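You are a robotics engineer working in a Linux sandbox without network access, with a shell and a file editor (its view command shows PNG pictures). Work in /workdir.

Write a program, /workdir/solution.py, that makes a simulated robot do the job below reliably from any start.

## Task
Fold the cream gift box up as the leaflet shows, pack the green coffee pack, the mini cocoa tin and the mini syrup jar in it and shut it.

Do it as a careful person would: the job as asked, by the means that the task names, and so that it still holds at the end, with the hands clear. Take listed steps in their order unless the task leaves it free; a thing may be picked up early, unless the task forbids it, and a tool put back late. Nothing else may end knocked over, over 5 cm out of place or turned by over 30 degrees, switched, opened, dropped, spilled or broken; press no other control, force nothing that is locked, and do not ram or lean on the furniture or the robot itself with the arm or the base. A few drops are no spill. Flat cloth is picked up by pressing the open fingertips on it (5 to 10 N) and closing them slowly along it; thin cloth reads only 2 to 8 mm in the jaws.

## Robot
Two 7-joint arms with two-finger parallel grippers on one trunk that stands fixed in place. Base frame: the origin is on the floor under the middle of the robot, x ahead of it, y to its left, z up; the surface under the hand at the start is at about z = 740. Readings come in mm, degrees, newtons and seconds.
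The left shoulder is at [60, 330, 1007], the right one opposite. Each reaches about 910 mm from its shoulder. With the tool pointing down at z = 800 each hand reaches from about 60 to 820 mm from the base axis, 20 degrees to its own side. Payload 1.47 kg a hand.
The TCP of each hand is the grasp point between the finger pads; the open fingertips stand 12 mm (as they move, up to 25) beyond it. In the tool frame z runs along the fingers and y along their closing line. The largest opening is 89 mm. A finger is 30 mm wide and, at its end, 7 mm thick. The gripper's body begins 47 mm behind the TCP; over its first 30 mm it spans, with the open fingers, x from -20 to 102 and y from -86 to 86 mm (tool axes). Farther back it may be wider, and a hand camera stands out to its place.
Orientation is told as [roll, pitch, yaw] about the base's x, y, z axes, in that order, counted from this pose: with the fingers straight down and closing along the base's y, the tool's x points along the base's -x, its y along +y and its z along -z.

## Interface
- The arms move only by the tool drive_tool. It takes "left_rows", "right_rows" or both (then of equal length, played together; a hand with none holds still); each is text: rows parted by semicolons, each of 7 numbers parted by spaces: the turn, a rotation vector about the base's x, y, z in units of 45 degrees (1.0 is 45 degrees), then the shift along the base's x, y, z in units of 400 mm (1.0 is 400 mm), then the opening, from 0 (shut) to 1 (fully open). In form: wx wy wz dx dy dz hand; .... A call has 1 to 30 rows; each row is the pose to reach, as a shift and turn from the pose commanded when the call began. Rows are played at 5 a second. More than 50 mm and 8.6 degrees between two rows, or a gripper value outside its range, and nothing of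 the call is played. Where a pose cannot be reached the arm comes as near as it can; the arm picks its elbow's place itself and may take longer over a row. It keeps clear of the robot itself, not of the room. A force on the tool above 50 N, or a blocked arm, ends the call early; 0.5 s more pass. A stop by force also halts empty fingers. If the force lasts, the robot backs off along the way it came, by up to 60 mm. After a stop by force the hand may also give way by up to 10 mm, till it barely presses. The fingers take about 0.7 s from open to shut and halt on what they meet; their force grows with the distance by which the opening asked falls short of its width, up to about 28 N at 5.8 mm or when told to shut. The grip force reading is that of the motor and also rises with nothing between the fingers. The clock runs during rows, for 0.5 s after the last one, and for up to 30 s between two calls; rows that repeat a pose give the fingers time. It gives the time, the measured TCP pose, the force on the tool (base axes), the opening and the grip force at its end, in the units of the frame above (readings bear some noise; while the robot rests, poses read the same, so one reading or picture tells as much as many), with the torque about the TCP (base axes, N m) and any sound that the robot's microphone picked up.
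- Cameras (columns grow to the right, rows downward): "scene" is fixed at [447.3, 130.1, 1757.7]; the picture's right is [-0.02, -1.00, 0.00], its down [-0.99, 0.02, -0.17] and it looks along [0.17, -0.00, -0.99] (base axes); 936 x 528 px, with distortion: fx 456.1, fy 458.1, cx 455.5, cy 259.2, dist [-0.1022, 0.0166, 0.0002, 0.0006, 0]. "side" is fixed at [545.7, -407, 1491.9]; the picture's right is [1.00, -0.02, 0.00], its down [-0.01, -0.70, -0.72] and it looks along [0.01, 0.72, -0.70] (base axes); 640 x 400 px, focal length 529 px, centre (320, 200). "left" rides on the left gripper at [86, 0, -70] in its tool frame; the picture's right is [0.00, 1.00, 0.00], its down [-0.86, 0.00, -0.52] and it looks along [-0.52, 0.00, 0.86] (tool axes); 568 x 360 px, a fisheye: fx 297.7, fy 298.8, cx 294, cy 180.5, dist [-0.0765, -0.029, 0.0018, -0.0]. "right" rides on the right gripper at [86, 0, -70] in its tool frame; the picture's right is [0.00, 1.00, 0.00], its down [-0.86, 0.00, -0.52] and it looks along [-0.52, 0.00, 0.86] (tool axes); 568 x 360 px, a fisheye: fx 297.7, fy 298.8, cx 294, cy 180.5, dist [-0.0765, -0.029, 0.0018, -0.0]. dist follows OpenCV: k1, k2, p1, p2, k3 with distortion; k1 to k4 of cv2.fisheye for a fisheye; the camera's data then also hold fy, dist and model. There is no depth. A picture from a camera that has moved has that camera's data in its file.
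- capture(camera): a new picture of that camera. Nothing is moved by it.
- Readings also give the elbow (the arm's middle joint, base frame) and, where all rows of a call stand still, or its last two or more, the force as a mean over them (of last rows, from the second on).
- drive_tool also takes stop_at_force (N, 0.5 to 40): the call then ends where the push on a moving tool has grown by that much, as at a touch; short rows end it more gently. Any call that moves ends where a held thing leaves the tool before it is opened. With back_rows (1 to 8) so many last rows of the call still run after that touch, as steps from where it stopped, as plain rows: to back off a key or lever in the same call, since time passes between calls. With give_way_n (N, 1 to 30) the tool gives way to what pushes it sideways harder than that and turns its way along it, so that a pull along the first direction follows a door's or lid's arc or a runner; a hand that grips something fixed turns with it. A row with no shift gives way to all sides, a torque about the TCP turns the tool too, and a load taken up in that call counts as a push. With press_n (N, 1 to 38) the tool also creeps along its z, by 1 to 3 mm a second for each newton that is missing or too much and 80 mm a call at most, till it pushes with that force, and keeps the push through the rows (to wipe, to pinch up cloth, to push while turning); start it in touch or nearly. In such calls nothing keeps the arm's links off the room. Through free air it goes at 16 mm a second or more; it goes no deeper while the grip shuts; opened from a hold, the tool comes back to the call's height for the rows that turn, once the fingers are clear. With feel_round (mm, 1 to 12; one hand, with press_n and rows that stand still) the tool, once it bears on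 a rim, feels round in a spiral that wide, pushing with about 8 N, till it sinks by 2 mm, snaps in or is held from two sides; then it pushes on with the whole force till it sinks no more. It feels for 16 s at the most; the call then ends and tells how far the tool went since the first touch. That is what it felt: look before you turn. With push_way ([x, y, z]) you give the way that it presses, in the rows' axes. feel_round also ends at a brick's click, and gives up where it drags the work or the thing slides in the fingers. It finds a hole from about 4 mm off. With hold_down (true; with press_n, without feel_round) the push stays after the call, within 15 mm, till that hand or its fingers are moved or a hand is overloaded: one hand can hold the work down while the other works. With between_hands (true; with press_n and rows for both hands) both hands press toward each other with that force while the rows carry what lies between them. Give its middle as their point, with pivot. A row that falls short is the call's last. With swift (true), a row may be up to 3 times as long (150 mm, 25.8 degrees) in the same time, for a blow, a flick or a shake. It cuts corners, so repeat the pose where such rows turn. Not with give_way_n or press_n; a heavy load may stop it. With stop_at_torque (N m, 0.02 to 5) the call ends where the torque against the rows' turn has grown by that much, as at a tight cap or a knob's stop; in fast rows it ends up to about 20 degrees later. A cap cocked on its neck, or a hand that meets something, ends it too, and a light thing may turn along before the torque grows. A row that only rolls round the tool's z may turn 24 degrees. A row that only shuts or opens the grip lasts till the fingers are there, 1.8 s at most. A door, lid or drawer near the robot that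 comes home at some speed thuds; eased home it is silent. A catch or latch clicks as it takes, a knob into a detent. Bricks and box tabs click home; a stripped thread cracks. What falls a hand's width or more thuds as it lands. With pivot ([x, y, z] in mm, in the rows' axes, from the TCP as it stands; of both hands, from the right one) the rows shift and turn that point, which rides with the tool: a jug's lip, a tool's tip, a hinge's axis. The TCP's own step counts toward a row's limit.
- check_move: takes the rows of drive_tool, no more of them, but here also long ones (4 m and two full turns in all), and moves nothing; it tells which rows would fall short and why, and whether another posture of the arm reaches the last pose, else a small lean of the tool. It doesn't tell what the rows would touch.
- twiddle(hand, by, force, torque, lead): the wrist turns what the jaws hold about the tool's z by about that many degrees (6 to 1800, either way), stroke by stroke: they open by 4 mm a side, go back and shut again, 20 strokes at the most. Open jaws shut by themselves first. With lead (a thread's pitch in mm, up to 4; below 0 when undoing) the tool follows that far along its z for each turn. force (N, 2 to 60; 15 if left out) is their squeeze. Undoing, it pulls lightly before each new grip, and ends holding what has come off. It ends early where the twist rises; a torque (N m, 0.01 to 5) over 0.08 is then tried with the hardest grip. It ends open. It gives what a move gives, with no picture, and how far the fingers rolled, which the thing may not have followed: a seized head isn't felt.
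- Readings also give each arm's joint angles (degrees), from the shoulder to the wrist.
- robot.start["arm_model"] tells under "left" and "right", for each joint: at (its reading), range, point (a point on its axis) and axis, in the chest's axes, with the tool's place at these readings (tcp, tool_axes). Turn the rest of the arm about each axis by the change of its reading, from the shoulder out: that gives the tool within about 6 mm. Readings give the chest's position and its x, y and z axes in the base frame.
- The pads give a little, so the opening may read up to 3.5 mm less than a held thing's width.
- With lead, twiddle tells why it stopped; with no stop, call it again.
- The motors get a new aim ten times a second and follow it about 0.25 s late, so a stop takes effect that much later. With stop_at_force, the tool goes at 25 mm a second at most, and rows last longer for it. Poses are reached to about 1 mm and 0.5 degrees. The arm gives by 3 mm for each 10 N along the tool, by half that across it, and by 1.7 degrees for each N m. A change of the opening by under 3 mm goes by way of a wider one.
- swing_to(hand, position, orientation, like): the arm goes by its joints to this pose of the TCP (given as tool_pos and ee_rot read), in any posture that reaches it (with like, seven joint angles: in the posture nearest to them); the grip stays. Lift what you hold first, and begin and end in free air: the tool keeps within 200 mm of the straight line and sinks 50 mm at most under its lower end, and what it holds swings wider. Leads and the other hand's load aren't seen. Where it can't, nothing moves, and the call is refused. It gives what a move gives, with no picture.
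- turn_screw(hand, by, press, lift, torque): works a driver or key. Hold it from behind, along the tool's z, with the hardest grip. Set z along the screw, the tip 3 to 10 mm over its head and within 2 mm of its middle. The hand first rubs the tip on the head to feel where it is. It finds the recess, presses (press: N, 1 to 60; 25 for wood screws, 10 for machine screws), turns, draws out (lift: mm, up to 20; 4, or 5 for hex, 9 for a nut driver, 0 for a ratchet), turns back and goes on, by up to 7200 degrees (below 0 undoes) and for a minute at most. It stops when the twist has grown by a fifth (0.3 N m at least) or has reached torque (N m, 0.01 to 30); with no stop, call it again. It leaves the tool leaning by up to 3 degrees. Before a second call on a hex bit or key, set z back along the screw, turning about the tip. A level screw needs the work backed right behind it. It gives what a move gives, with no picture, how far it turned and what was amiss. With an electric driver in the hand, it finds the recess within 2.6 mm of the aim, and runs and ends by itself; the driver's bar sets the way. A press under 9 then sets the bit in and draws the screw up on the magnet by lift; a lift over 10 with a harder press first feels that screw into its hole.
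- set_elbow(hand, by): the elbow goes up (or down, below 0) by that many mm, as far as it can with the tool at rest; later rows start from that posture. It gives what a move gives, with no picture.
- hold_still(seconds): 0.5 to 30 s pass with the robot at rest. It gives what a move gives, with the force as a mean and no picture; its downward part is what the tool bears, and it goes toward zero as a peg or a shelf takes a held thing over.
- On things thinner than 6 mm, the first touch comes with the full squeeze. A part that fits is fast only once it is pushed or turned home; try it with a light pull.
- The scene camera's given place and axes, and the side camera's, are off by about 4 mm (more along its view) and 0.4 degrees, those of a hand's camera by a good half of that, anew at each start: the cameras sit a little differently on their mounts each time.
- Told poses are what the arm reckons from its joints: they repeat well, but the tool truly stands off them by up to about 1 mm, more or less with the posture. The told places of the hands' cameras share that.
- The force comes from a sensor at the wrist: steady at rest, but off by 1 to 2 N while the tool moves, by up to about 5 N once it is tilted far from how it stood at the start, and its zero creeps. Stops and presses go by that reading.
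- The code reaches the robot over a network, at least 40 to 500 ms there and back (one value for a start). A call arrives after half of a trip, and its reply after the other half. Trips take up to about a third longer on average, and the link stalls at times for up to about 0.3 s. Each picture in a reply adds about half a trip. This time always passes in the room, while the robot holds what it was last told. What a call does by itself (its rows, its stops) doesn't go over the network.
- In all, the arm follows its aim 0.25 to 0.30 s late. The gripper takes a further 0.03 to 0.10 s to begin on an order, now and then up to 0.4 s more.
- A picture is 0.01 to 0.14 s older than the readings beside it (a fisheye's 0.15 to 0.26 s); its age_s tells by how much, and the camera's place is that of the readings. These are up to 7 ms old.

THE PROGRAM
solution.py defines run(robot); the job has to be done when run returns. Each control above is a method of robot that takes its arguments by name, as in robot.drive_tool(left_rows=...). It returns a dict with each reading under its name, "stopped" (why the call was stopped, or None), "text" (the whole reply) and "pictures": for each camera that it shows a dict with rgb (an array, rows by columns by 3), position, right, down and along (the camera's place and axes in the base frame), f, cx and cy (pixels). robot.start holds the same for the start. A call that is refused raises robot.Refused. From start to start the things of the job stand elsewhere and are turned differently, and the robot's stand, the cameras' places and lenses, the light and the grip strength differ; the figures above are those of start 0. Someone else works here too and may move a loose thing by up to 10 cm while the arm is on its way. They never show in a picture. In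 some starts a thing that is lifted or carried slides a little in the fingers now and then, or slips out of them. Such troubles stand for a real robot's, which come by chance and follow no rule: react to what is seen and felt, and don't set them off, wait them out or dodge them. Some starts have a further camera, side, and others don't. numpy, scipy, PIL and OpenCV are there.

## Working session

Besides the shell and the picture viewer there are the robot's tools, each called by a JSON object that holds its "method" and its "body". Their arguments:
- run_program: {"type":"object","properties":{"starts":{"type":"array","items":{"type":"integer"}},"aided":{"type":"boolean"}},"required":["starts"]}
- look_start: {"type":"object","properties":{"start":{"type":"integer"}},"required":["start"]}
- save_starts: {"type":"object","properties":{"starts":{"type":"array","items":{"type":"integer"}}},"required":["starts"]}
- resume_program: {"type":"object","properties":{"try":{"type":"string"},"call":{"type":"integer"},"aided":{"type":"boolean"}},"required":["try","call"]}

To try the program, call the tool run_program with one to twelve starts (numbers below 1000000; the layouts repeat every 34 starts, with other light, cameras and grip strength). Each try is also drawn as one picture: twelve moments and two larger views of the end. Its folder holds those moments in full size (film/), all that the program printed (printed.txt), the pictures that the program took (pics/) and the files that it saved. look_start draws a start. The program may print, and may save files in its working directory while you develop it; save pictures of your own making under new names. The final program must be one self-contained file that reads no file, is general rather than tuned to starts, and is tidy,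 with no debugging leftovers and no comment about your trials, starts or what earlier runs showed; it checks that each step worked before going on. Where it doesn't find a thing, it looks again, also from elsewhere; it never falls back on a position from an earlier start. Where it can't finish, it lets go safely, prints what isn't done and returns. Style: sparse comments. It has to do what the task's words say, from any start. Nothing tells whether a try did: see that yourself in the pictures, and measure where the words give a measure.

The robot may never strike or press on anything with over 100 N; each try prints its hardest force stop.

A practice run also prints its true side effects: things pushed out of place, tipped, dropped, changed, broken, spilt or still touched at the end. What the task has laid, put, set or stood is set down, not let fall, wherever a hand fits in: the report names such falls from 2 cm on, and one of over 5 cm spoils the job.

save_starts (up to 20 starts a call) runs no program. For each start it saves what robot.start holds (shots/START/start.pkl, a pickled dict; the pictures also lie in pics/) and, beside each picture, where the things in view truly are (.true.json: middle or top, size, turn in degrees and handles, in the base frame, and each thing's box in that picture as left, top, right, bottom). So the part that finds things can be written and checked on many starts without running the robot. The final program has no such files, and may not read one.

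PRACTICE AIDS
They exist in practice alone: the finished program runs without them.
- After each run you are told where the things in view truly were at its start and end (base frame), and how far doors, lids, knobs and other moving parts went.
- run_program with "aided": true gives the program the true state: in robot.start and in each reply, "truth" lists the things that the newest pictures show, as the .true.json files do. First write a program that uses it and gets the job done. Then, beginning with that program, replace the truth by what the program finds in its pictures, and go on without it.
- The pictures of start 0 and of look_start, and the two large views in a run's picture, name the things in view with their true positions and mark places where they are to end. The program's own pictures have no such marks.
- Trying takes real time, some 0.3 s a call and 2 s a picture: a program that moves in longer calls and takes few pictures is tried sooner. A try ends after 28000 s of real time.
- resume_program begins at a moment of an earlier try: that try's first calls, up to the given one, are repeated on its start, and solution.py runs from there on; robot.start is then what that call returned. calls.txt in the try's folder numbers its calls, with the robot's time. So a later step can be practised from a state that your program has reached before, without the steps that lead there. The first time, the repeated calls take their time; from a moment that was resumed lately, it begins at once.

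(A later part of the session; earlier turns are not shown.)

```bash
cd /workdir; ls; ls dev tmp; cat mk.sh; wc -l dev/*.py; cat dev/core.py
```

```text
__pycache__
dev
dev_ctx4
last.sh
mk.sh
pics
runs
shots
solution.py
start0
tmp
dev:
closing.py
core.py
eyes.py
folding.py
main.py
opening.py
packing.py
shim.py
site.py

tmp:
a.png
an.py
b.png
cam.py
ed.py
joints.txt
kin.py
lay.py
layouts.pkl
log.txt
m0.png
m1.png
m2.png
mock.py
o0.png
o1.png
ov.py
run.new
run.txt
sim.py
summ.py
t.py
#!/bin/bash
# dev build: optional stdin replaces run()
cd /workdir; cat dev/core.py dev/eyes.py dev/site.py dev/opening.py dev/folding.py dev/packing.py dev/closing.py dev/main.py dev/shim.py > solution.py
if [ "$1" = - ]; then cat > tmp/run.txt; cat tmp/run.txt >> solution.py; else cat >> solution.py <<'Q'
_run=run
def run(robot): _run(Spy(robot))
Q
fi; python3 -m py_compile solution.py
  107 dev/closing.py
  471 dev/core.py
  245 dev/eyes.py
  195 dev/folding.py
   55 dev/main.py
  275 dev/opening.py
  104 dev/packing.py
   49 dev/shim.py
  156 dev/site.py
 1657 total
import functools
import heapq
import itertools
import re

import cv2
import numpy as np
from scipy import ndimage, optimize
from scipy.spatial.transform import Rotation

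X, Y, Z = np.eye(3)
DOWN = np.diag([-1., 1., -1.])
HANDS = ('left', 'right')
SIDE = {'left': 1, 'right': -1}
HAND = {1: 'left', -1: 'right'}
OTHER = {'left': 'right', 'right': 'left'}
TABLE = 740.
SPAN = 88.7
AMPLE = 24.
CARRY, HOVER = 68., 100.


class Trouble(Exception):
    pass


def unit(v):
    v = np.asarray(v, float)
    return v / np.linalg.norm(v)


def rot(axis, deg):
    return Rotation.from_rotvec(unit(axis) * np.radians(deg)).as_matrix()


def rotvec(R):
    return Rotation.from_matrix(R).as_rotvec()


def wrap(deg):
    return (deg + 180) % 360 - 180


def sin(deg):
    return np.sin(np.radians(deg))


def cos(deg):
    return np.cos(np.radians(deg))


def tool(fingers, camera):
    """Tool orientation from the way the fingers point and the side the camera is on."""
    z = unit(fingers)
    x = unit(camera - z * (camera @ z))
    return np.stack([x, np.cross(z, x), z], 1)


def tip(gap, x=0., y=0.):
    """A point level with the fingertips, in the tool frame."""
    return np.array([x, y, np.interp(gap / SPAN, [0, .25, .5, .75, 1], [23.7, 24.6, 23.3, 19, 11.7])])


class Frame:
    def __init__(self, o, R):
        self.o, self.R = np.asarray(o, float), R

    @staticmethod
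    def flat(x, y, yaw):
        return Frame([x, y, TABLE], rot(Z, yaw))

    @property
    def yaw(self):
        return np.degrees(np.arctan2(self.R[1, 0], self.R[0, 0]))

    def out(self, p):
        return self.o + np.asarray(p, float) @ self.R.T

    def into(self, p):
        return (np.asarray(p, float) - self.o) @ self.R

    def sub(self, p, R=np.eye(3)):
        return Frame(self.out(p), self.R @ R)

    def at(self, p, R, gap, point=None):
        """The pose (TCP, orientation, gap) that puts a point of the tool, by default its tip, at p."""
        R = self.R @ R
        return self.out(p) - R @ (tip(gap) if point is None else point), R, gap


WORLD = Frame(np.zeros(3), np.eye(3))


def shifted(pose, by, gap=None):
    return pose[0] + by, pose[1], pose[2] if gap is None else gap


def backed(pose, mm, gap=None):
    return shifted(pose, -mm * pose[1][:, 2], gap)


def raised(pose, height):
    return shifted(pose, Z * max(0, TABLE + height - pose[0][2]))


def turned(pose, point, axis, deg):
    R = rot(axis, deg)
    return point + R @ (pose[0] - point), R @ pose[1], pose[2]


def between(a, b, k):
    turn = Rotation.from_rotvec(rotvec(b[1] @ a[1].T) * k).as_matrix()
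    return a[0] + (b[0] - a[0]) * k, turn @ a[1], a[2] + (b[2] - a[2]) * k


def rows_needed(a, b, step, turn):
    return int(max(np.linalg.norm(b[0] - a[0]) / step, np.degrees(np.linalg.norm(rotvec(b[1] @ a[1].T))) / turn,
                   abs(b[2] - a[2]) / max(step, 4), 1e-3) - 1e-6) + 1


def dense(path, step, turn):
    out = []
    for a, b in zip(path, path[1:]):
        n = rows_needed(a, b, step, turn)
        out += [between(a, b, (k + 1) / n) for k in range(n)]
    return out


class Arm:
    RADII = np.array([56, 56, 58, 56, 52, 54, 50, 30, 46, 56, 54, 50, 50, 28, 24, 24, 24.])
    LINKS = 11
    HAND = np.array([[0, 0, -150], [-5, 0, -90], [86, 0, -70], [0, 40, -50], [0, -40, -50], [0, 0, 2.]])

    def __init__(self, model, chest, side):
        self.side = side
        self.axes = np.array([unit(a) for a in model['axis']])
        self.points = np.array(model['point']) + chest
        self.zero = np.array(model['at'])
        self.tcp = np.array(model['tcp']) + chest
        self.R = Rotation.from_matrix(np.array(model['tool_axes']).T).as_matrix()
        self.low, self.high = np.array(model['range']).T
        self.K = np.array([np.cross(np.eye(3), a) for a in self.axes])
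        self.KK = self.K @ self.K

    def fk(self, q):
        d = (q - self.zero)[:, None, None]
        R, t, P, A = np.eye(3), np.zeros(3), [], []
        for a, p, Q in zip(self.axes, self.points, np.eye(3) + sin(d) * self.K + (1 - cos(d)) * self.KK):
            P.append(R @ p + t)
            A.append(R @ a)
            R = R @ Q
            t = P[-1] - R @ p
        return R @ self.tcp + t, R @ self.R, np.array(P), np.array(A)

    def ik(self, q, p, R, tries=12):
        """Least joint motion from q, as the rows are played. Gives the joints, the miss and the free direction."""
        for _ in range(tries):
            t, Q, P, A = self.fk(q)
            D = R @ Q.T
            e = np.r_[(p - t) / 300, D[2, 1] - D[1, 2], D[0, 2] - D[2, 0], D[1, 0] - D[0, 1]] * [1, 1, 1, .5, .5, .5]
            J = np.vstack([np.cross(A, t - P).T / 300, A.T])
            if np.abs(e).max() < 2e-3:
                break
            d = J.T @ np.linalg.solve(J @ J.T + 1e-4 * np.eye(6), e)
            q = q + np.degrees(d * min(1, .3 / np.abs(d).max()))
        return q, np.abs(e).max() * 300, J

    def postures(self, p, R):
        """Postures that reach a pose: elbow up, then swung round to either side."""
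        sign = np.sign(self.axes[0, 2])
        w = p - R[:, 2] * 247 - self.points[0]
        q = np.array([sign * np.degrees(np.arctan2(w[1], w[0])), 20, 0, 100, 0, 60, 0])
        for pose in dense([(*self.fk(q)[:2], 0), (p, R, 0)], 60, 20):
            q, miss, J = self.ik(q, *pose[:2])
        found = [q]
        for way in (1, -1):
            q, last = found[0], way * np.array([1., 0, -1, 0, 0, 0, 0])
            for k in range(10):
                free = np.linalg.svd(self.ik(q, p, R)[2])[2][-1]
                last = free * np.sign(free @ last)
                q = self.ik(q + 14 * last, p, R)[0]
                found += [q] * (k % 2)
        return [wrap(q) for q in found] if miss < 2 else []

    def spheres(self, q):
        """The links as spheres; the housings of elbow and wrist stand out to the arm's own side."""
        t, R, P, A = self.fk(q)
        upper, fore = P[3] - P[1], A[4] * ((P[3] - P[5]) @ A[4])
        elbow, wrist = self.side * A[3], self.side * A[5]
        return np.array([P[1] + .35 * upper + 20 * elbow, P[1] + .7 * upper, P[3], P[3] + 68 * elbow,
                         P[5] + fore + 50 * elbow, P[5] + .75 * fore + 10 * elbow, P[5] + .48 * fore,
                         P[5] + .22 * fore + 70 * wrist, P[5] + 58 * wrist, P[5], t - 235 * R[:, 2],
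                         *(t + self.HAND @ R.T)])


class Plan:
    """A way to the start of a path: rows out, perhaps a swing of the joints, and rows back."""

    def __init__(self, least, cost, path, first, out, swing=None, back=()):
        self.least, self.path, self.first = least, path, first
        self.score = min(least, 40) - cost - .15 * max(abs(first[2]) - 40, 0)
        self.out, self.swing, self.back, self.number = out, swing, back, 0


class Rig:
    def __init__(self, robot):
        self.robot, self.reply = robot, robot.start
        chest = np.array(robot.start['chest position'])
        self.arm = {h: Arm(robot.start['arm_model'][h], chest, SIDE[h]) for h in HANDS}
        self.cmd = {h: (*self.pose(h), min(self.gap(h), SPAN)) for h in HANDS}
        self.wall, self.leaflet, self.solids, self.others = np.inf, None, [], None
        self.held = {}

    def pose(self, h):
        R = Rotation.from_euler('xyz', self.reply[h + '_ee_rot'], degrees=True).as_matrix() @ DOWN
        return np.array(self.reply[h + '_tool_pos'], float), R

    def point(self, h, point):
        p, R = self.pose(h)
        return p + R @ point

    def gap(self, h):
        return self.reply[h + '_finger_gap']

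    def force(self, h):
        return np.array(self.reply[h + '_force'], float)

    def joints(self, h):
        return np.array(self.reply[h + '_joint angles'], float)

    def play(self, paths, step=45., turn=8., touch=None):
        """Moves one hand, or both in step, through lists of poses. A push that grows by touch (N) is an error."""
        paths = {h: [self.cmd[h]] + list(path) for h, path in paths.items()}
        rows = {h: [] for h in paths}
        for i in range(max(map(len, paths.values())) - 1):
            legs = {h: (p[min(i, len(p) - 1)], p[min(i + 1, len(p) - 1)]) for h, p in paths.items()}
            n = max(rows_needed(*leg, step, turn) for leg in legs.values())
            for h, leg in legs.items():
                rows[h] += [between(*leg, (k + 1) / n) for k in range(n)]
        if not rows[h]:
            return
        for i in range(0, len(rows[h]), 30):
            part = {h: r[i:i + 30] for h, r in rows.items()}
            for h, r in part.items():
                self.guard(h, r)
            self.reply = self.robot.drive_tool(**{h + '_rows': self.text(h, r) for h, r in part.items()},
                                               **({'stop_at_force': touch} if touch else {}))
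            stopped = self.reply['stopped']
            short = any(np.linalg.norm(self.pose(h)[0] - r[-1][0]) > 20 + np.linalg.norm(self.force(h)) for h, r in part.items())
            for h, r in part.items():
                self.cmd[h] = (*self.pose(h), r[-1][2]) if stopped or short else r[-1]
            for hand, (what, least) in list(self.held.items()):
                if self.gap(hand) < least:
                    del self.held[hand]
                    raise Trouble('the %s slipped out of the fingers' % what)
            if stopped and 'left the tool' in stopped:
                # Card that gives way in the jaws reads like a lost load.
                done = i + int((re.findall(r'row (\d+)', stopped) or [len(part[h])])[0])
                return self.play({h: r[max(done - 2, 0):] for h, r in rows.items()}, step, turn, touch)
            if stopped or short:
                raise Trouble('a move was stopped: ' + (stopped or 'the hand fell short'))

    def guard(self, h, rows):
        q, arm = self.joints(h), self.arm[h]
        limit = max(self.wall, (arm.spheres(q)[:, 1] + arm.RADII).max()) + 6
        for pose in rows:
            q = arm.ik(q, *pose[:2])[0]
            if (arm.spheres(q)[:, 1] + arm.RADII).max() > limit:
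                raise Trouble('the %s arm would meet the wall' % h)

    def text(self, h, rows):
        p0, R0, _ = self.cmd[h]
        return ';'.join(' '.join('%.5f' % v for v in (*np.degrees(rotvec(R @ R0.T)) / 45, *(p - p0) / 400,
                                                      np.clip(gap / SPAN, 0, 1))) for p, R, gap in rows)

    def perform(self, h, *legs):
        """Enters and plays legs (hand, poses, step, action afterwards) in which the other hand has a part too."""
        self.enter(h, [pose for leg in legs if leg[0] == h for pose in leg[1]])
        for hand, poses, step, *after in legs:
            self.go(hand, *poses, step=step, turn=6)
            for action in after:
                action()

    def go(self, h, *path, **options):
        return self.play({h: path}, **options)

    def move(self, h, by, **options):
        return self.go(h, shifted(self.cmd[h], by), **options)

    def grip(self, h, gap):
        self.cmd[h] = shifted(self.cmd[h], 0, gap)
        self.go(h, self.cmd[h])
        return self.gap(h)

    def take(self, h, what, least, most):
        """Shuts the fingers on something whose thickness lies between these bounds."""
        gap = self.grip(h, 0)
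        note(self, 'take ' + what, h)
        self.held[h] = what, min(gap, least)
        if not least < gap < most:
            raise Trouble('the %s is not in the fingers: they read %.1f mm' % (what, gap))

    def holder(self, what):
        return next((h for h, held in self.held.items() if held[0] == what), None)

    def release(self, h, gap, far):
        self.held.pop(h, None)
        self.grip(h, gap)
        self.go(h, backed(self.cmd[h], far), step=25)

    def feel(self, h, way, force, far, step):
        """Steps along a direction until the push, read at rest, has grown by force."""
        rest = self.force(h)
        for _ in range(int(far / step) + 1):
            self.move(h, way * step)
            push = (rest - self.force(h)) @ way
            if push >= force:
                return push
        return None

    def press(self, h, force):
        """Bears down on what lies just under the hand, with no sideways load."""
        rest = self.force(h)
        if self.feel(h, -Z, 3, 12, 2.) is None:
            raise Trouble('nothing to press on')
        for _ in range(9):
            f = self.force(h) - rest
            if abs(f[2] - force) < 3.5 and np.hypot(*f[:2]) < 3:
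                break
            self.move(h, np.clip([f[0] / 2.2, f[1] / 2.2, (f[2] - force) / 2.6], -5, 5), step=2.5)

    def from_leaflet(self, points):
        x, y, z = np.moveaxis(self.leaflet.into(points), -1, 0)
        return np.maximum.reduce([.48 * z - .88 * x, z - 270, np.abs(y) - 215])

    def room(self, h, q, transit=False, alone=False):
        """The least clearance (mm) of a posture from joint limits, the room and the other arm; in transit, the work too."""
        arm = self.arm[h]
        c, r, n = arm.spheres(q), arm.RADII, arm.LINKS
        gaps = [3 * np.minimum(q - arm.low, arm.high - q), self.wall - c[:, 1] - r, c[:n, 2] - r[:n] - TABLE]
        if not alone:
            gaps.append(np.linalg.norm(c[:, None] - self.others[:, None], axis=3) - r[:, None] - r - 20)
            gaps[-1][:, n:, n:] += 35 if transit else 60
        if self.leaflet:
            gaps.append(self.from_leaflet(c) - r)
        if transit:
            gaps.append(c[:, 2] - r - TABLE - 25)
            for frame, low, high in self.solids:
                p = frame.into(c)
                gaps.append(np.linalg.norm(p - np.clip(p, low, high), axis=1) - r + 10)
        return min(g.min() for g in gaps)

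    def rehearse(self, h, q, path, transit=False, floor=-499, alone=False):
        """The least clearance along a path of poses played from a posture, and the posture at its end."""
        least = np.inf
        for pose in dense(path, 45, 15):
            q, miss, _ = self.arm[h].ik(q, *pose[:2])
            # Near a singular shoulder or wrist there is no telling which way the arm turns.
            regular = 3 * np.hypot(q[[1, 5]], (np.abs(q[[2, 4]]) - 90) / 2).min() - 30
            least = min(least, max(regular, 2), self.room(h, q, transit, alone) if miss < 2 else -500)
            if least < floor:
                break
        return least, q

    def high(self, h, pose):
        """A pose of the same orientation above everything on the table, on the hand's own side."""
        wrist = pose[0] - 200 * pose[1][:, 2]
        wrist[0] = np.clip(wrist[0], 280, 430)
        wrist[1] = np.clip(wrist[1], 170, min(330, self.wall - 190)) if h == 'left' else np.clip(wrist[1], -380, -170)
        p = wrist + 200 * pose[1][:, 2]
        p[2] = max(p[2], TABLE + 260)
        return p, pose[1], pose[2]

    def plan(self, h, path, later):
        """The best way to the first pose of a path, for the sake of the whole path and of later poses."""
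        now, plans = self.cmd[h], []

        def best():
            return max(plans, key=lambda plan: plan.score)

        def leave(pose):
            """A hand that stands in a tight place is free to go, if that makes it no tighter."""
            least, q = self.rehearse(h, self.joints(h), [now, now, pose])
            return (max(least, 30) if least > tight - 3 else least), q

        def course(q, floor=-499):
            least, q = self.rehearse(h, q, path, False, floor)
            return min(least, self.rehearse(h, q, [path[-1], *later], False, floor, True)[0])

        tight = self.rehearse(h, self.joints(h), [now, now])[0]
        for cost, clear in enumerate((110, 180, 260)):
            over = [raised(now, clear), raised(path[0], clear)]
            a, q = leave(over[0])
            b, q = self.rehearse(h, q, over, True)
            c, q = self.rehearse(h, q, over[1:] + path[:1])
            plans.append(Plan(min(a, b, c, course(q)), 2 * cost, path, q, over + path[:1]))
            if best().score > AMPLE:
                return best()
        exits = []
        nearer = shifted(raised(now, 150), 60 * unit((self.arm[h].points[0] - now[0]) * [1, 1, 0]))
        for way in ([raised(now, 180)], [raised(now, 270)], [raised(backed(now, 70), 220)], [raised(now, 180), self.high(h, now)],
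                    [raised(now, 90), nearer, self.high(h, now)]):
            a, q = leave(way[0])
            b, q = self.rehearse(h, q, way, True)
            exits.append((min(a, b), q, way))
        for way in ([raised(path[0], 180)], [raised(path[0], 270)], [self.high(h, path[0]), raised(path[0], 180)]):
            for end in self.arm[h].postures(*way[0][:2]):
                floor = best().score + 5
                b, first = self.rehearse(h, end, way[:1] + way, True, floor)
                if b > floor:
                    c, first = self.rehearse(h, first, way[-1:] + path[:1], False, floor)
                    b = min(b, c, course(first, floor) if c > floor else c)
                for a, q, out in exits:
                    cost = 5 + .06 * np.abs(end - q)[:6].max() + len(way) + len(out)
                    if min(a, b, 40) - cost > best().score:
                        swung = min(self.room(h, q + k * (end - q), True) for k in np.linspace(.1, .9, 9))
                        plans.append(Plan(min(a, b, swung), cost, path, first, out, (way[0], end), way[1:] + path[:1]))
        return best()

    def mind(self, h, plan=None):
        """Notes the room that an arm takes up: as it stands, or all along the path of a plan."""
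        arm, postures = self.arm[h], [plan.first if plan else self.joints(h)]
        for pose in dense(plan.path if plan else [], 45, 15):
            postures.append(arm.ik(postures[-1], *pose[:2])[0])
        self.others = np.array([arm.spheres(q) for q in postures])

    def choose(self, h, paths, beside=None, enough=AMPLE, later=()):
        """The plan for whichever path suits the arm best; the first with enough room will do."""
        self.mind(OTHER[h], beside)
        plans = []
        for number, path in enumerate(paths):
            plans.append(self.plan(h, path, later))
            plans[-1].number = number
            if plans[-1].least > enough:
                break
        return max(plans, key=lambda plan: plan.score)

    def follow(self, h, plan):
        note(self, 'plan %d least %.0f%s' % (plan.number, plan.least, ' swing' * bool(plan.swing)), h)
        if plan.least < 0:
            raise Trouble('the %s arm has no room for its next move' % h)
        self.go(h, *plan.out)
        if plan.swing:
            self.swing(h, *plan.swing)
            self.go(h, *plan.back)
        return plan

    def enter(self, h, *paths, **options):
        """Brings the hand to the first pose of one of these paths. The other one makes way if it is idle."""
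        plan = self.choose(h, paths, **options)
        if plan.least < 12 and OTHER[h] not in self.held and 'beside' not in options:
            self.park(OTHER[h])
            plan = self.choose(h, paths, **options)
        return self.follow(h, plan)

    def park(self, *hands):
        """Takes hands out of the way, as far as there is room; one may have to wait for the other."""
        for h in hands * len(hands):
            place = [330, min(300, self.wall - 190) if h == 'left' else -380, TABLE + 260]
            if np.linalg.norm(self.cmd[h][0] - place) > 50:
                plan = self.choose(h, [[WORLD.at(place, tool(-Z, camera), 40)] for camera in (-Y, X, Y)])
                if plan.least > 1:
                    self.follow(h, plan)

    def swing(self, h, pose, q):
        angles = Rotation.from_matrix(pose[1] @ DOWN.T).as_euler('xyz', degrees=True)
        self.reply = self.robot.swing_to(hand=h, position=pose[0].tolist(), orientation=angles.tolist(), like=q.tolist())
        self.cmd[h] = (pose[0], pose[1], self.cmd[h][2])
        if self.reply['stopped']:
            self.cmd[h] = (*self.pose(h), self.cmd[h][2])
            raise Trouble('a swing was stopped: ' + self.reply['stopped'])
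```

```bash
cd /workdir; cat dev/eyes.py dev/site.py
```

```text
# The blank, in the frame of its base: x toward the lid, y to the left. Hinges lie at half the card's thickness.
CARD, HALF_DEPTH, HALF_WIDTH, HEIGHT = 2.6, 51.4, 93.2, 51.1
EAR_HINGE, LID, WING_HINGE = 90., 99.7, 82.


def mirrored(half):
    return half + [(x, -y) for x, y in half[::-1]]


def panels():
    """Name, parent, hinge point, hinge axis and outline of each panel of the flat blank."""
    top = HALF_DEPTH + HEIGHT
    yield 'base', None, (0, 0), X, mirrored([(-52, 93.2), (52, 93.2)])
    yield 'front', 'base', (-HALF_DEPTH, 0), Y, mirrored([(-91, 3), (-94, 8), (-102, 11), (-102, 91), (-51, 91)])
    yield 'back', 'base', (HALF_DEPTH, 0), -Y, mirrored([(51, 90), (top, 90)])
    yield 'lid', 'back', (top, 0), -Y, mirrored([(top, 82), (top + LID, 82)])
    yield 'tuck', 'lid', (top + LID, 0), -Y, mirrored([(202, 77), (227, 77), (237, 74.3), (244.3, 67), (247, 57)])
    for side, hand in HAND.items():
        for name, parent, hinge, outline in (
                ('front ear', 'front', EAR_HINGE, [(-54, 90), (-54, 138), (-85, 138), (-99, 114), (-100, 90)]),
                ('back ear', 'back', EAR_HINGE, [(54, 90), (54, 138), (85, 138), (99, 114), (100, 90)]),
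                ('wall', 'base', HALF_WIDTH, [(-52.5, 93), (-52.5, 144.3), (52.5, 144.3), (52.5, 93)]),
                ('rim', hand + ' wall', 144.3, [(-52, 144), (-49, 151.1), (49, 151.1), (52, 144)]),
                ('inner wall', hand + ' rim', 151.1, [(-49, 151), (-46, 201.5), (46, 201.5), (49, 151)]),
                ('wing', 'lid', WING_HINGE, [(106, 82), (110, 95), (120, 105), (150, 124), (181, 124), (196, 82)])):
            yield hand + ' ' + name, parent, (0, side * hinge), side * X, [(x, side * y) for x, y in outline]


def card_shape(angles, loose=()):
    """The faces of the box with its creases at these angles, each with whether it hangs on no loose crease."""
    placed, firm, faces = {None: WORLD}, {None: True}, []
    for name, parent, hinge, axis, outline in panels():
        hinge, turn = np.array([*hinge, CARD / 2]), rot(axis, angles.get(name, 0))
        placed[name], firm[name] = placed[parent].sub(hinge - turn @ hinge, turn), firm[parent] and name not in loose
        faces += [(placed[name].out([(x, y, z) for x, y in outline]), firm[name]) for z in (0, CARD)]
    return faces


def prism(outline, height):
    low, high = (np.array([(x, y, z) for x, y in outline], float) for z in (0, height))
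    sides = [np.array([low[k - 1], low[k], high[k], high[k - 1]]) for k in range(len(low))]
    return [(face, True) for face in [low, high] + sides]


def ring(face, step):
    """Points along the edges of a face, and the way each edge runs."""
    points, ways = [], []
    for a, b in zip(face, np.roll(face, -1, 0)):
        n = int(np.linalg.norm(b - a) / step) + 1
        points += [a + (b - a) * (k + .5) / n for k in range(n)]
        ways += [unit(b - a)] * n
    return np.array(points), np.array(ways)


def yellowness(rgb):
    """Low on the blue table and higher on everything that lies on it, in light and shade alike."""
    level = np.log(rgb + 6)
    return (level[..., 0] + level[..., 1]) / 2 - level[..., 2]


class View:
    """A picture. The mount is the camera's error: a shift (mm) and a turn (degrees) in its own axes."""

    def __init__(self, picture, mount):
        self.data, self.mount = picture, mount
        self.rgb = picture['rgb'].astype(np.float32)
        self.told = Frame(picture['position'], np.stack([picture[k] for k in ('right', 'down', 'along')], 1))

    def pixels(self, points):
        camera = self.told.sub(self.mount[:3], Rotation.from_rotvec(np.radians(self.mount[3:])).as_matrix())
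        x, y, z = np.moveaxis(camera.into(points), -1, 0)
        k = self.data.get('dist', np.zeros(5))
        off = np.hypot(x, y) + 1e-9
        if self.data.get('model') == 'fisheye':
            r = np.minimum(np.arctan2(off, z), 1.3)
            gain = r * np.polyval([*k[3::-1], 1], r * r) / off
            x, y = x * gain, y * gain
        else:
            z = np.maximum(z, off / 1.7)
            x, y, r2 = x / z, y / z, (off / z) ** 2
            gain = np.polyval([k[4], k[1], k[0], 1], r2)
            x, y = (x * gain + 2 * k[2] * x * y + k[3] * (r2 + 2 * x * x), y * gain + 2 * k[3] * x * y + k[2] * (r2 + 2 * y * y))
        f = self.data['f']
        return np.stack([f * x + self.data['cx'], self.data.get('fy', f) * y + self.data['cy']], -1)

    def read(self, pixels, image=None):
        """The values at a two-dimensional array of pixels; NaN outside the picture."""
        image = self.rgb if image is None else image
        return cv2.remap(image, pixels.astype(np.float32), None, cv2.INTER_LINEAR, borderValue=(np.nan,) * 4)

    def cover(self, faces, frame):
        mask = np.zeros(self.rgb.shape[:2], np.uint8)
        for face, _ in faces:
            corners = np.concatenate([np.linspace(a, b, 5)[:-1] for a, b in zip(face, np.roll(face, -1, 0))])
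            cv2.fillPoly(mask, [(self.pixels(frame.out(corners)) * 16).astype(np.int32)], 1, shift=4)
        return mask.astype(np.float32)

    def contour(self, faces, frame):
        """The points of the trusted faces that lie on the silhouette, their pixels and the outward normals there."""
        points, ways = (np.concatenate(k) for k in zip(*[ring(face, 6) for face, sure in faces if sure]))
        at = self.pixels(frame.out(points))
        way = self.pixels(frame.out(points + ways)) - at
        normal = way[:, ::-1] * [1, -1] / (np.linalg.norm(way, axis=1, keepdims=True) + 1e-9)
        covered = self.read(at[:, None] + normal[:, None] * np.array([-3, -1.2, 1.2, 3])[:, None], self.cover(faces, frame))
        behind, ahead = covered[:, :2].mean(1), covered[:, 2:].mean(1)
        keep = np.abs(behind - ahead) > .85
        return points[keep], at[keep], (normal * np.sign(behind - ahead)[:, None])[keep]

    def edges(self, faces, frame, reach):
        """Where the silhouette's points truly meet the table, within reach (mm); and how many were looked for."""
        points, at, normal = self.contour(faces, frame)
        if not len(points):
            return points, at, normal, 0
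        n = int(reach * self.data['f'] / np.linalg.norm(self.told.o - frame.o)) + 2
        steps = np.arange(-n - 4, n + 5)
        rgb = self.read(at[:, None] + normal[:, None] * steps[:, None])
        yellow = ndimage.uniform_filter1d(np.nan_to_num(yellowness(rgb), nan=9), 3)
        inside, outside = yellow[:, 1:-7], yellow[:, 7:-1]
        table = np.percentile(outside.min(1), 25)
        fall = np.where((outside < table + .25) & (inside < 3), np.minimum(inside - outside, .5), 0)
        linear = np.nan_to_num(rgb[..., :2].mean(-1) - np.exp(table) * rgb[..., 2])
        slope = np.maximum(linear[:, 3:-5] - linear[:, 5:-3], 0) * (fall > .22)
        best = np.argmax(fall * (1 + slope / (slope.max(1, keepdims=True) + 1)) - .1 * np.abs(steps[4:-4]) / n, 1)
        weight = slope ** 2 * (np.abs(np.arange(2 * n + 1) - best[:, None]) <= 2)
        found = weight.sum(1) > 0
        shift = weight @ steps[4:-4] / (weight.sum(1) + 1e-9)
        return points[found], (at + normal * shift[:, None])[found], normal[found], len(points)


def met(views, faces, frame):
    """How many points of a shape's silhouette lie on edges in the pictures."""
    seen = [view.edges(faces, frame, 3) for view in views]
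    return sum((np.abs(((view.pixels(frame.out(points)) - at) * normal).sum(1)) < 1.5).sum()
               for view, (points, at, normal, _) in zip(views, seen))


def fit(views, faces, frame, reach=12., calibrate=False):
    """Lays a shape's silhouette on the pictures. Gives its frame and the share of the silhouette that was met."""
    mounts = list({id(view.mount): view.mount for view in views}.values()) if calibrate else []
    doubt = np.tile([3, 3, 3, .3, .3, .3], len(mounts))
    for far in (reach, reach / 2, 3, 2):
        seen = [view.edges(faces, frame, far) for view in views]

        def misses(x):
            for mount, value in zip(mounts, x[3:].reshape(-1, 6)):
                mount[:] = value
            pose = Frame.flat(*x[:3])
            return np.concatenate([((view.pixels(pose.out(points)) - at) * normal).sum(1)
                                   for view, (points, at, normal, _) in zip(views, seen)])

        def cost(x):
            e = misses(x) / (.5 + far / 6)
            return np.r_[np.sign(e) * np.sqrt(np.log1p(e * e)), (x[:3] - start[:3]) / 4, 2 * x[3:] / doubt]

        start = np.concatenate([frame.o[:2], [frame.yaw], *mounts])
        x = optimize.least_squares(cost, start, max_nfev=15).x
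        frame, e = Frame.flat(*x[:3]), misses(x)
    return frame, (np.abs(e) < 1.5).sum() / max(sum(k[3] for k in seen), 1)


class Chart:
    """A picture redrawn on a level plane: rows run along x, columns along y."""
    CELL = 3.
    CORNER = np.array([120., -420.])
    POINTS = CORNER + CELL * np.moveaxis(np.mgrid[:380, :380], 0, -1)

    def __init__(self, view, height=0.):
        self.view = view
        self.pixels = view.pixels(np.dstack([self.POINTS, np.full(self.POINTS.shape[:2], TABLE + height)]))
        self.rgb = view.read(self.pixels, cv2.GaussianBlur(view.rgb, (0, 0), .7))
        yellow, red = yellowness(self.rgb), np.log((self.rgb[..., 0] + 6) / (self.rgb[..., 1] + 6))
        lit = np.where(self.rgb.max(-1) > 25, yellow, np.nan)[70:260, 130:330]
        table = yellow < np.nanpercentile(lit, 8) + .1
        self.yellow, self.red = yellow - np.median(yellow[table]), red - np.median(red[table])
        self.blue = self.yellow < .14

    def edges(self):
        """The blue table's front, right and left edge."""
        blue = ndimage.binary_opening(self.blue, iterations=3)
        rows, columns = (np.flatnonzero(blue.sum(axis) > 25) for axis in (1, 0))
        return (*self.POINTS[rows[0], columns[0]] - self.CELL / 2, self.POINTS[0, columns[-1], 1])

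    def within(self, front, right, left, depth):
        x, y = np.moveaxis(self.POINTS, -1, 0)
        return (x > front) & (x < front + depth) & (y > right) & (y < left)

    def shadow(self, faces, frame):
        """The cells that a shape hides, with a margin."""
        return ndimage.binary_dilation(self.view.read(self.pixels, self.view.cover(faces, frame)) > .5, iterations=4)

    def leaflet(self, allowed):
        """The middle of the leaflet's foot, with x running away from it."""
        labels, _ = ndimage.label(ndimage.binary_opening(~self.blue & allowed, iterations=5))
        far = labels[np.flatnonzero(allowed.any(1))[-8]]
        if not far.any():
            return None
        hull = cv2.convexHull(self.POINTS[labels == np.bincount(far[far > 0]).argmax()].astype(np.float32))[:, 0]
        sides = [(a, b) for a, b in zip(hull, np.roll(hull, -1, 0)) if a[1] - b[1] > 2 * abs(a[0] - b[0])]
        a, b = max(sides, key=lambda side: side[0][1] - side[1][1])
        foot = Frame.flat(*a, np.degrees(np.arctan2(b[0] - a[0], a[1] - b[1])))
        x, y, _ = foot.into(np.c_[hull, np.full(len(hull), TABLE)]).T
        return foot.sub([0, (y[x < 25].min() + y[x < 25].max()) / 2, 0])

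    def spot(self, item, allowed):
        """Where the most of an item's colour lies amid blue, if there is enough of it."""
        colour = ndimage.uniform_filter((item.colour(self.yellow, self.red) & allowed).astype(float), 13)
        blue = self.blue.astype(float)
        around = (ndimage.uniform_filter(blue, 37) * 37 ** 2 - ndimage.uniform_filter(blue, 25) * 25 ** 2) / (37 ** 2 - 25 ** 2)
        score = ndimage.gaussian_filter(colour, 3) * (around > .3)
        return self.POINTS[np.unravel_index(score.argmax(), score.shape)] if score.max() > item.share else None

    def search(self, faces, near, yaws, allowed):
        """The frame at which a shape's silhouette best parts something from the table."""
        image = np.nan_to_num(np.clip(self.yellow - .25, -.2, .2)).astype(np.float32)
        cell, best = np.round((near - self.CORNER) / self.CELL).astype(int), (-np.inf, None)
        half = int(max(np.abs(face).max() for face, _ in faces) * 1.25 / self.CELL) + 6
        patch = np.dstack([self.POINTS[tuple(cell)] + self.CELL * np.moveaxis(np.mgrid[-half:half + 1, -half:half + 1], 0, -1),
                           np.full((2 * half + 1,) * 2, TABLE)])
        padded, pixels = np.pad(image, half), self.view.pixels(patch)
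        for yaw in yaws:
            mask = np.nan_to_num(self.view.read(pixels, self.view.cover(faces, Frame.flat(*self.POINTS[tuple(cell)], yaw))))
            score = cv2.matchTemplate(padded, mask - cv2.GaussianBlur(mask, (0, 0), 4), cv2.TM_CCORR) * allowed
            if score.max() > best[0]:
                best = score.max(), Frame.flat(*self.POINTS[np.unravel_index(score.argmax(), score.shape)], yaw)
        return best[1]


class Item:
    """Something to pack: its size, its place in the box and its colour against the table's."""

    def __init__(self, name, size, slot, share, colour):
        self.name, self.size, self.slot, self.share, self.colour = name, size, slot, share, colour
        self.round = size[0] == size[1]
        self.radius = size[0] / 2 if self.round else np.hypot(*size[:2]) / 2
        self.frame, self.packed = None, False
        corners = [(cos(a), sin(a)) for a in range(0, 360, 20)] if self.round else [(1, 1), (-1, 1), (-1, -1), (1, -1)]
        self.faces = prism(np.array(corners) * size[:2] / 2, size[2])


def goods():
    return [Item('coffee pack', (75, 42, 32), (4, 46), .3, lambda yellow, red: (yellow > .2) & (red < .2 * yellow)),
            Item('cocoa tin', (44, 44, 37), (21, -8), .07, lambda yellow, red: (red > .4) & (red > .8 * yellow)),
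            Item('syrup jar', (40, 40, 40), (-15, -47), .25, lambda yellow, red: (yellow > .68) & (red < .58 * yellow))]


FLAT = card_shape({})
LOCKED = {'front ear': 90, 'back ear': 90, 'wall': 90, 'rim': 88, 'inner wall': 92}


class Site:
    """What is known of the table and the things on it."""

    def __init__(self, rig):
        self.rig, self.items = rig, goods()
        self.mounts = {camera: np.zeros(6) for camera in ('scene', 'left')}
        self.box, self.faces, self.edges = None, FLAT, None
        self.angles, self.loose = {}, set()

    def look(self, camera):
        return View(self.rig.robot.capture(camera=camera)['pictures'][camera], self.mounts[camera])

    def look_from(self, point, sides, height=250):
        """A picture by the left hand of a point on the table, from the first of these sides that suits the arm."""
        paths = [[WORLD.at([*point[:2], TABLE + height] + .3 * height * side, tool(-Z, side), SPAN)] for side in sides]
        plan = self.rig.enter('left', *paths)
        return self.look('left'), plan.number

    def read_room(self, view):
        chart = Chart(view)
        front, right, left = self.edges = chart.edges()
        self.rig.wall = left
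        if self.box:
            far = chart.within(front + 250, right + 10, left - 10, 330)
            self.rig.leaflet = chart.leaflet(far & ~chart.shadow(self.faces, self.box))

    def search(self, view, yaws):
        chart = Chart(view)
        front, right, left = self.edges
        near = self.box.o[:2] if self.box else np.array([front + 170, right + 240])
        return fit([view], self.faces, chart.search(self.faces, near, yaws, chart.within(front - 30, right - 30, left, 450)))

    def survey(self):
        """Finds the table, the leaflet and the blank, and learns the cameras' errors from the blank's outline."""
        rig = self.rig
        self.read_room(View(rig.reply['pictures']['scene'], self.mounts['scene']))
        rig.wall -= 10
        rig.park('right')
        for attempt in range(4):
            for mount in self.mounts.values():
                mount[:] = 0
            scene = self.look('scene')
            self.box, share = self.search(scene, range(0, 360, 5))
            self.read_room(scene)
            rig.wall -= 10
            if share < .4:
                rig.park('left')
                continue
            self.spot_items(scene)
            sides, views = [-X, -Y, X, Y], []
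            for _ in range(2):
                view, k = self.look_from(self.box.out([50, 0, 0]), sides)
                views.append(view)
                sides = [sides[k - 2], sides[k - 1], sides[k - 3]] if len(sides) == 4 else sides
            box, share = fit(views, FLAT, self.box, 24)
            box, share = fit(views + [scene], FLAT, box, 24, calibrate=True)
            shares = [fit([view], FLAT, box, 3)[1] for view in views + [scene]]
            note(rig, 'survey %s %s %s' % (np.array(shares) * 100, self.mounts['scene'], self.mounts['left']))
            if min(shares) > .3:
                self.box = box
                self.shape({})
                self.read_room(scene)
                for view in [scene] + views:
                    self.spot_items(view)
                return
        raise Trouble('the flat box was not found')

    def spot_items(self, view):
        for item in self.items:
            if not item.packed:
                self.spot(item, view)

    def spot(self, item, view):
        """Looks for an item on the table in one picture, and notes its place if it is there."""
        high, low = Chart(view, item.size[2] - 4), Chart(view)
        near = high.spot(item, high.within(*self.edges, 520) & ~high.shadow(self.faces, self.box))
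        if near is None:
            return False
        yaws = [0] if item.round else range(0, 180, 10)
        frame = low.search(item.faces, near, yaws, np.linalg.norm(low.POINTS - near, axis=2) < 25)
        frame, share = fit([view], item.faces, frame, 6)
        note(self.rig, 'spot %s %s %.0f %.2f' % (item.name, frame.o[:2], frame.yaw, share))
        if share > .4:
            item.frame = frame
        return share > .4

    def find(self, item):
        """Finds an item on the table, looking from several places if need be."""
        if self.spot(item, self.look('scene')):
            return
        front, _, left = self.edges
        places = [item.frame.o] * bool(item.frame) + [np.array([front + x, left - 170]) for x in (100, 250, 380)]
        for place in places:
            view, _ = self.look_from(place, [-X, -Y, X])
            if self.spot(item, view) or self.spot(item, self.look('scene')):
                return
        raise Trouble('the %s was not found' % item.name)

    def shape(self, angles):
        self.angles.update(angles)
        self.faces = card_shape(self.angles, self.loose)
        self.place(self.box)

    def confirm(self, name, usual, least):
        """Measures a crease that has been bent. Where it is hidden, it is taken to rest at the usual angle."""
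        views, angles = [self.look('scene'), self.look('left')], range(0, usual + 21, 3)
        scores = np.array([met(views, [(face, not firm) for face, firm in card_shape({**self.angles, name: angle}, [name])], self.box)
                           for angle in angles])
        good = np.array(angles) >= least
        note(self.rig, 'confirm %s best %d %s' % (name, angles[scores.argmax()], scores))
        if scores[~good].max() > 1.3 * scores[good].max() + 8:
            raise Trouble('the crease of the %s is not bent enough' % name)
        self.shape({name: usual})

    def place(self, box):
        corners = np.concatenate([face for face, _ in self.faces])
        parts = corners[corners[:, 2] < 75], corners[corners[:, 2] > 75]
        self.box, self.rig.solids = box, [(box, part.min(0), part.max(0)) for part in parts if len(part)]

    def locate(self, free=()):
        """Finds the box again, and tells by how much (mm) it has moved. Free hands may be moved for a better view."""
        for attempt in range(3):
            scene = self.look('scene')
            views = [scene, self.look('left')]
            box, share = fit(views, self.faces, self.box, 8)
            other, other_share = fit(views, self.faces, self.search(scene, self.box.yaw + np.arange(-60, 61, 5))[0], 8)
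            if other_share > share + .08:
                box, share = other, other_share
            note(self.rig, 'locate %s %.1f share %.2f/%.2f' % (box.o[:2], box.yaw, share, other_share))
            if share > .3 or not free:
                break
            if 'right' in free:
                self.rig.park('right')
            if 'left' in free:
                self.look_from(self.box.o, [rot(Z, 120 * attempt + a) @ Y for a in (45, 90, 0)], 300)
        if share < .15:
            if free:
                raise Trouble('the box was lost from sight')
            return 0.
        moved = np.linalg.norm(box.o - self.box.o) + 2 * abs(wrap(box.yaw - self.box.yaw))
        self.place(box)
        return moved

    def clearance(self, points, ignored=None):
        """How far points at the table's height are from the wall, the robot, the leaflet and the items."""
        gaps = [self.rig.wall - points[..., 1], points[..., 0] - 190]
        gaps += [self.rig.from_leaflet(points)] if self.rig.leaflet else []
        gaps += [np.linalg.norm((points - item.frame.o)[..., :2], axis=-1) - item.radius
                 for item in self.items if item.frame and not item.packed and item is not ignored]
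        return np.min(gaps, 0)
```

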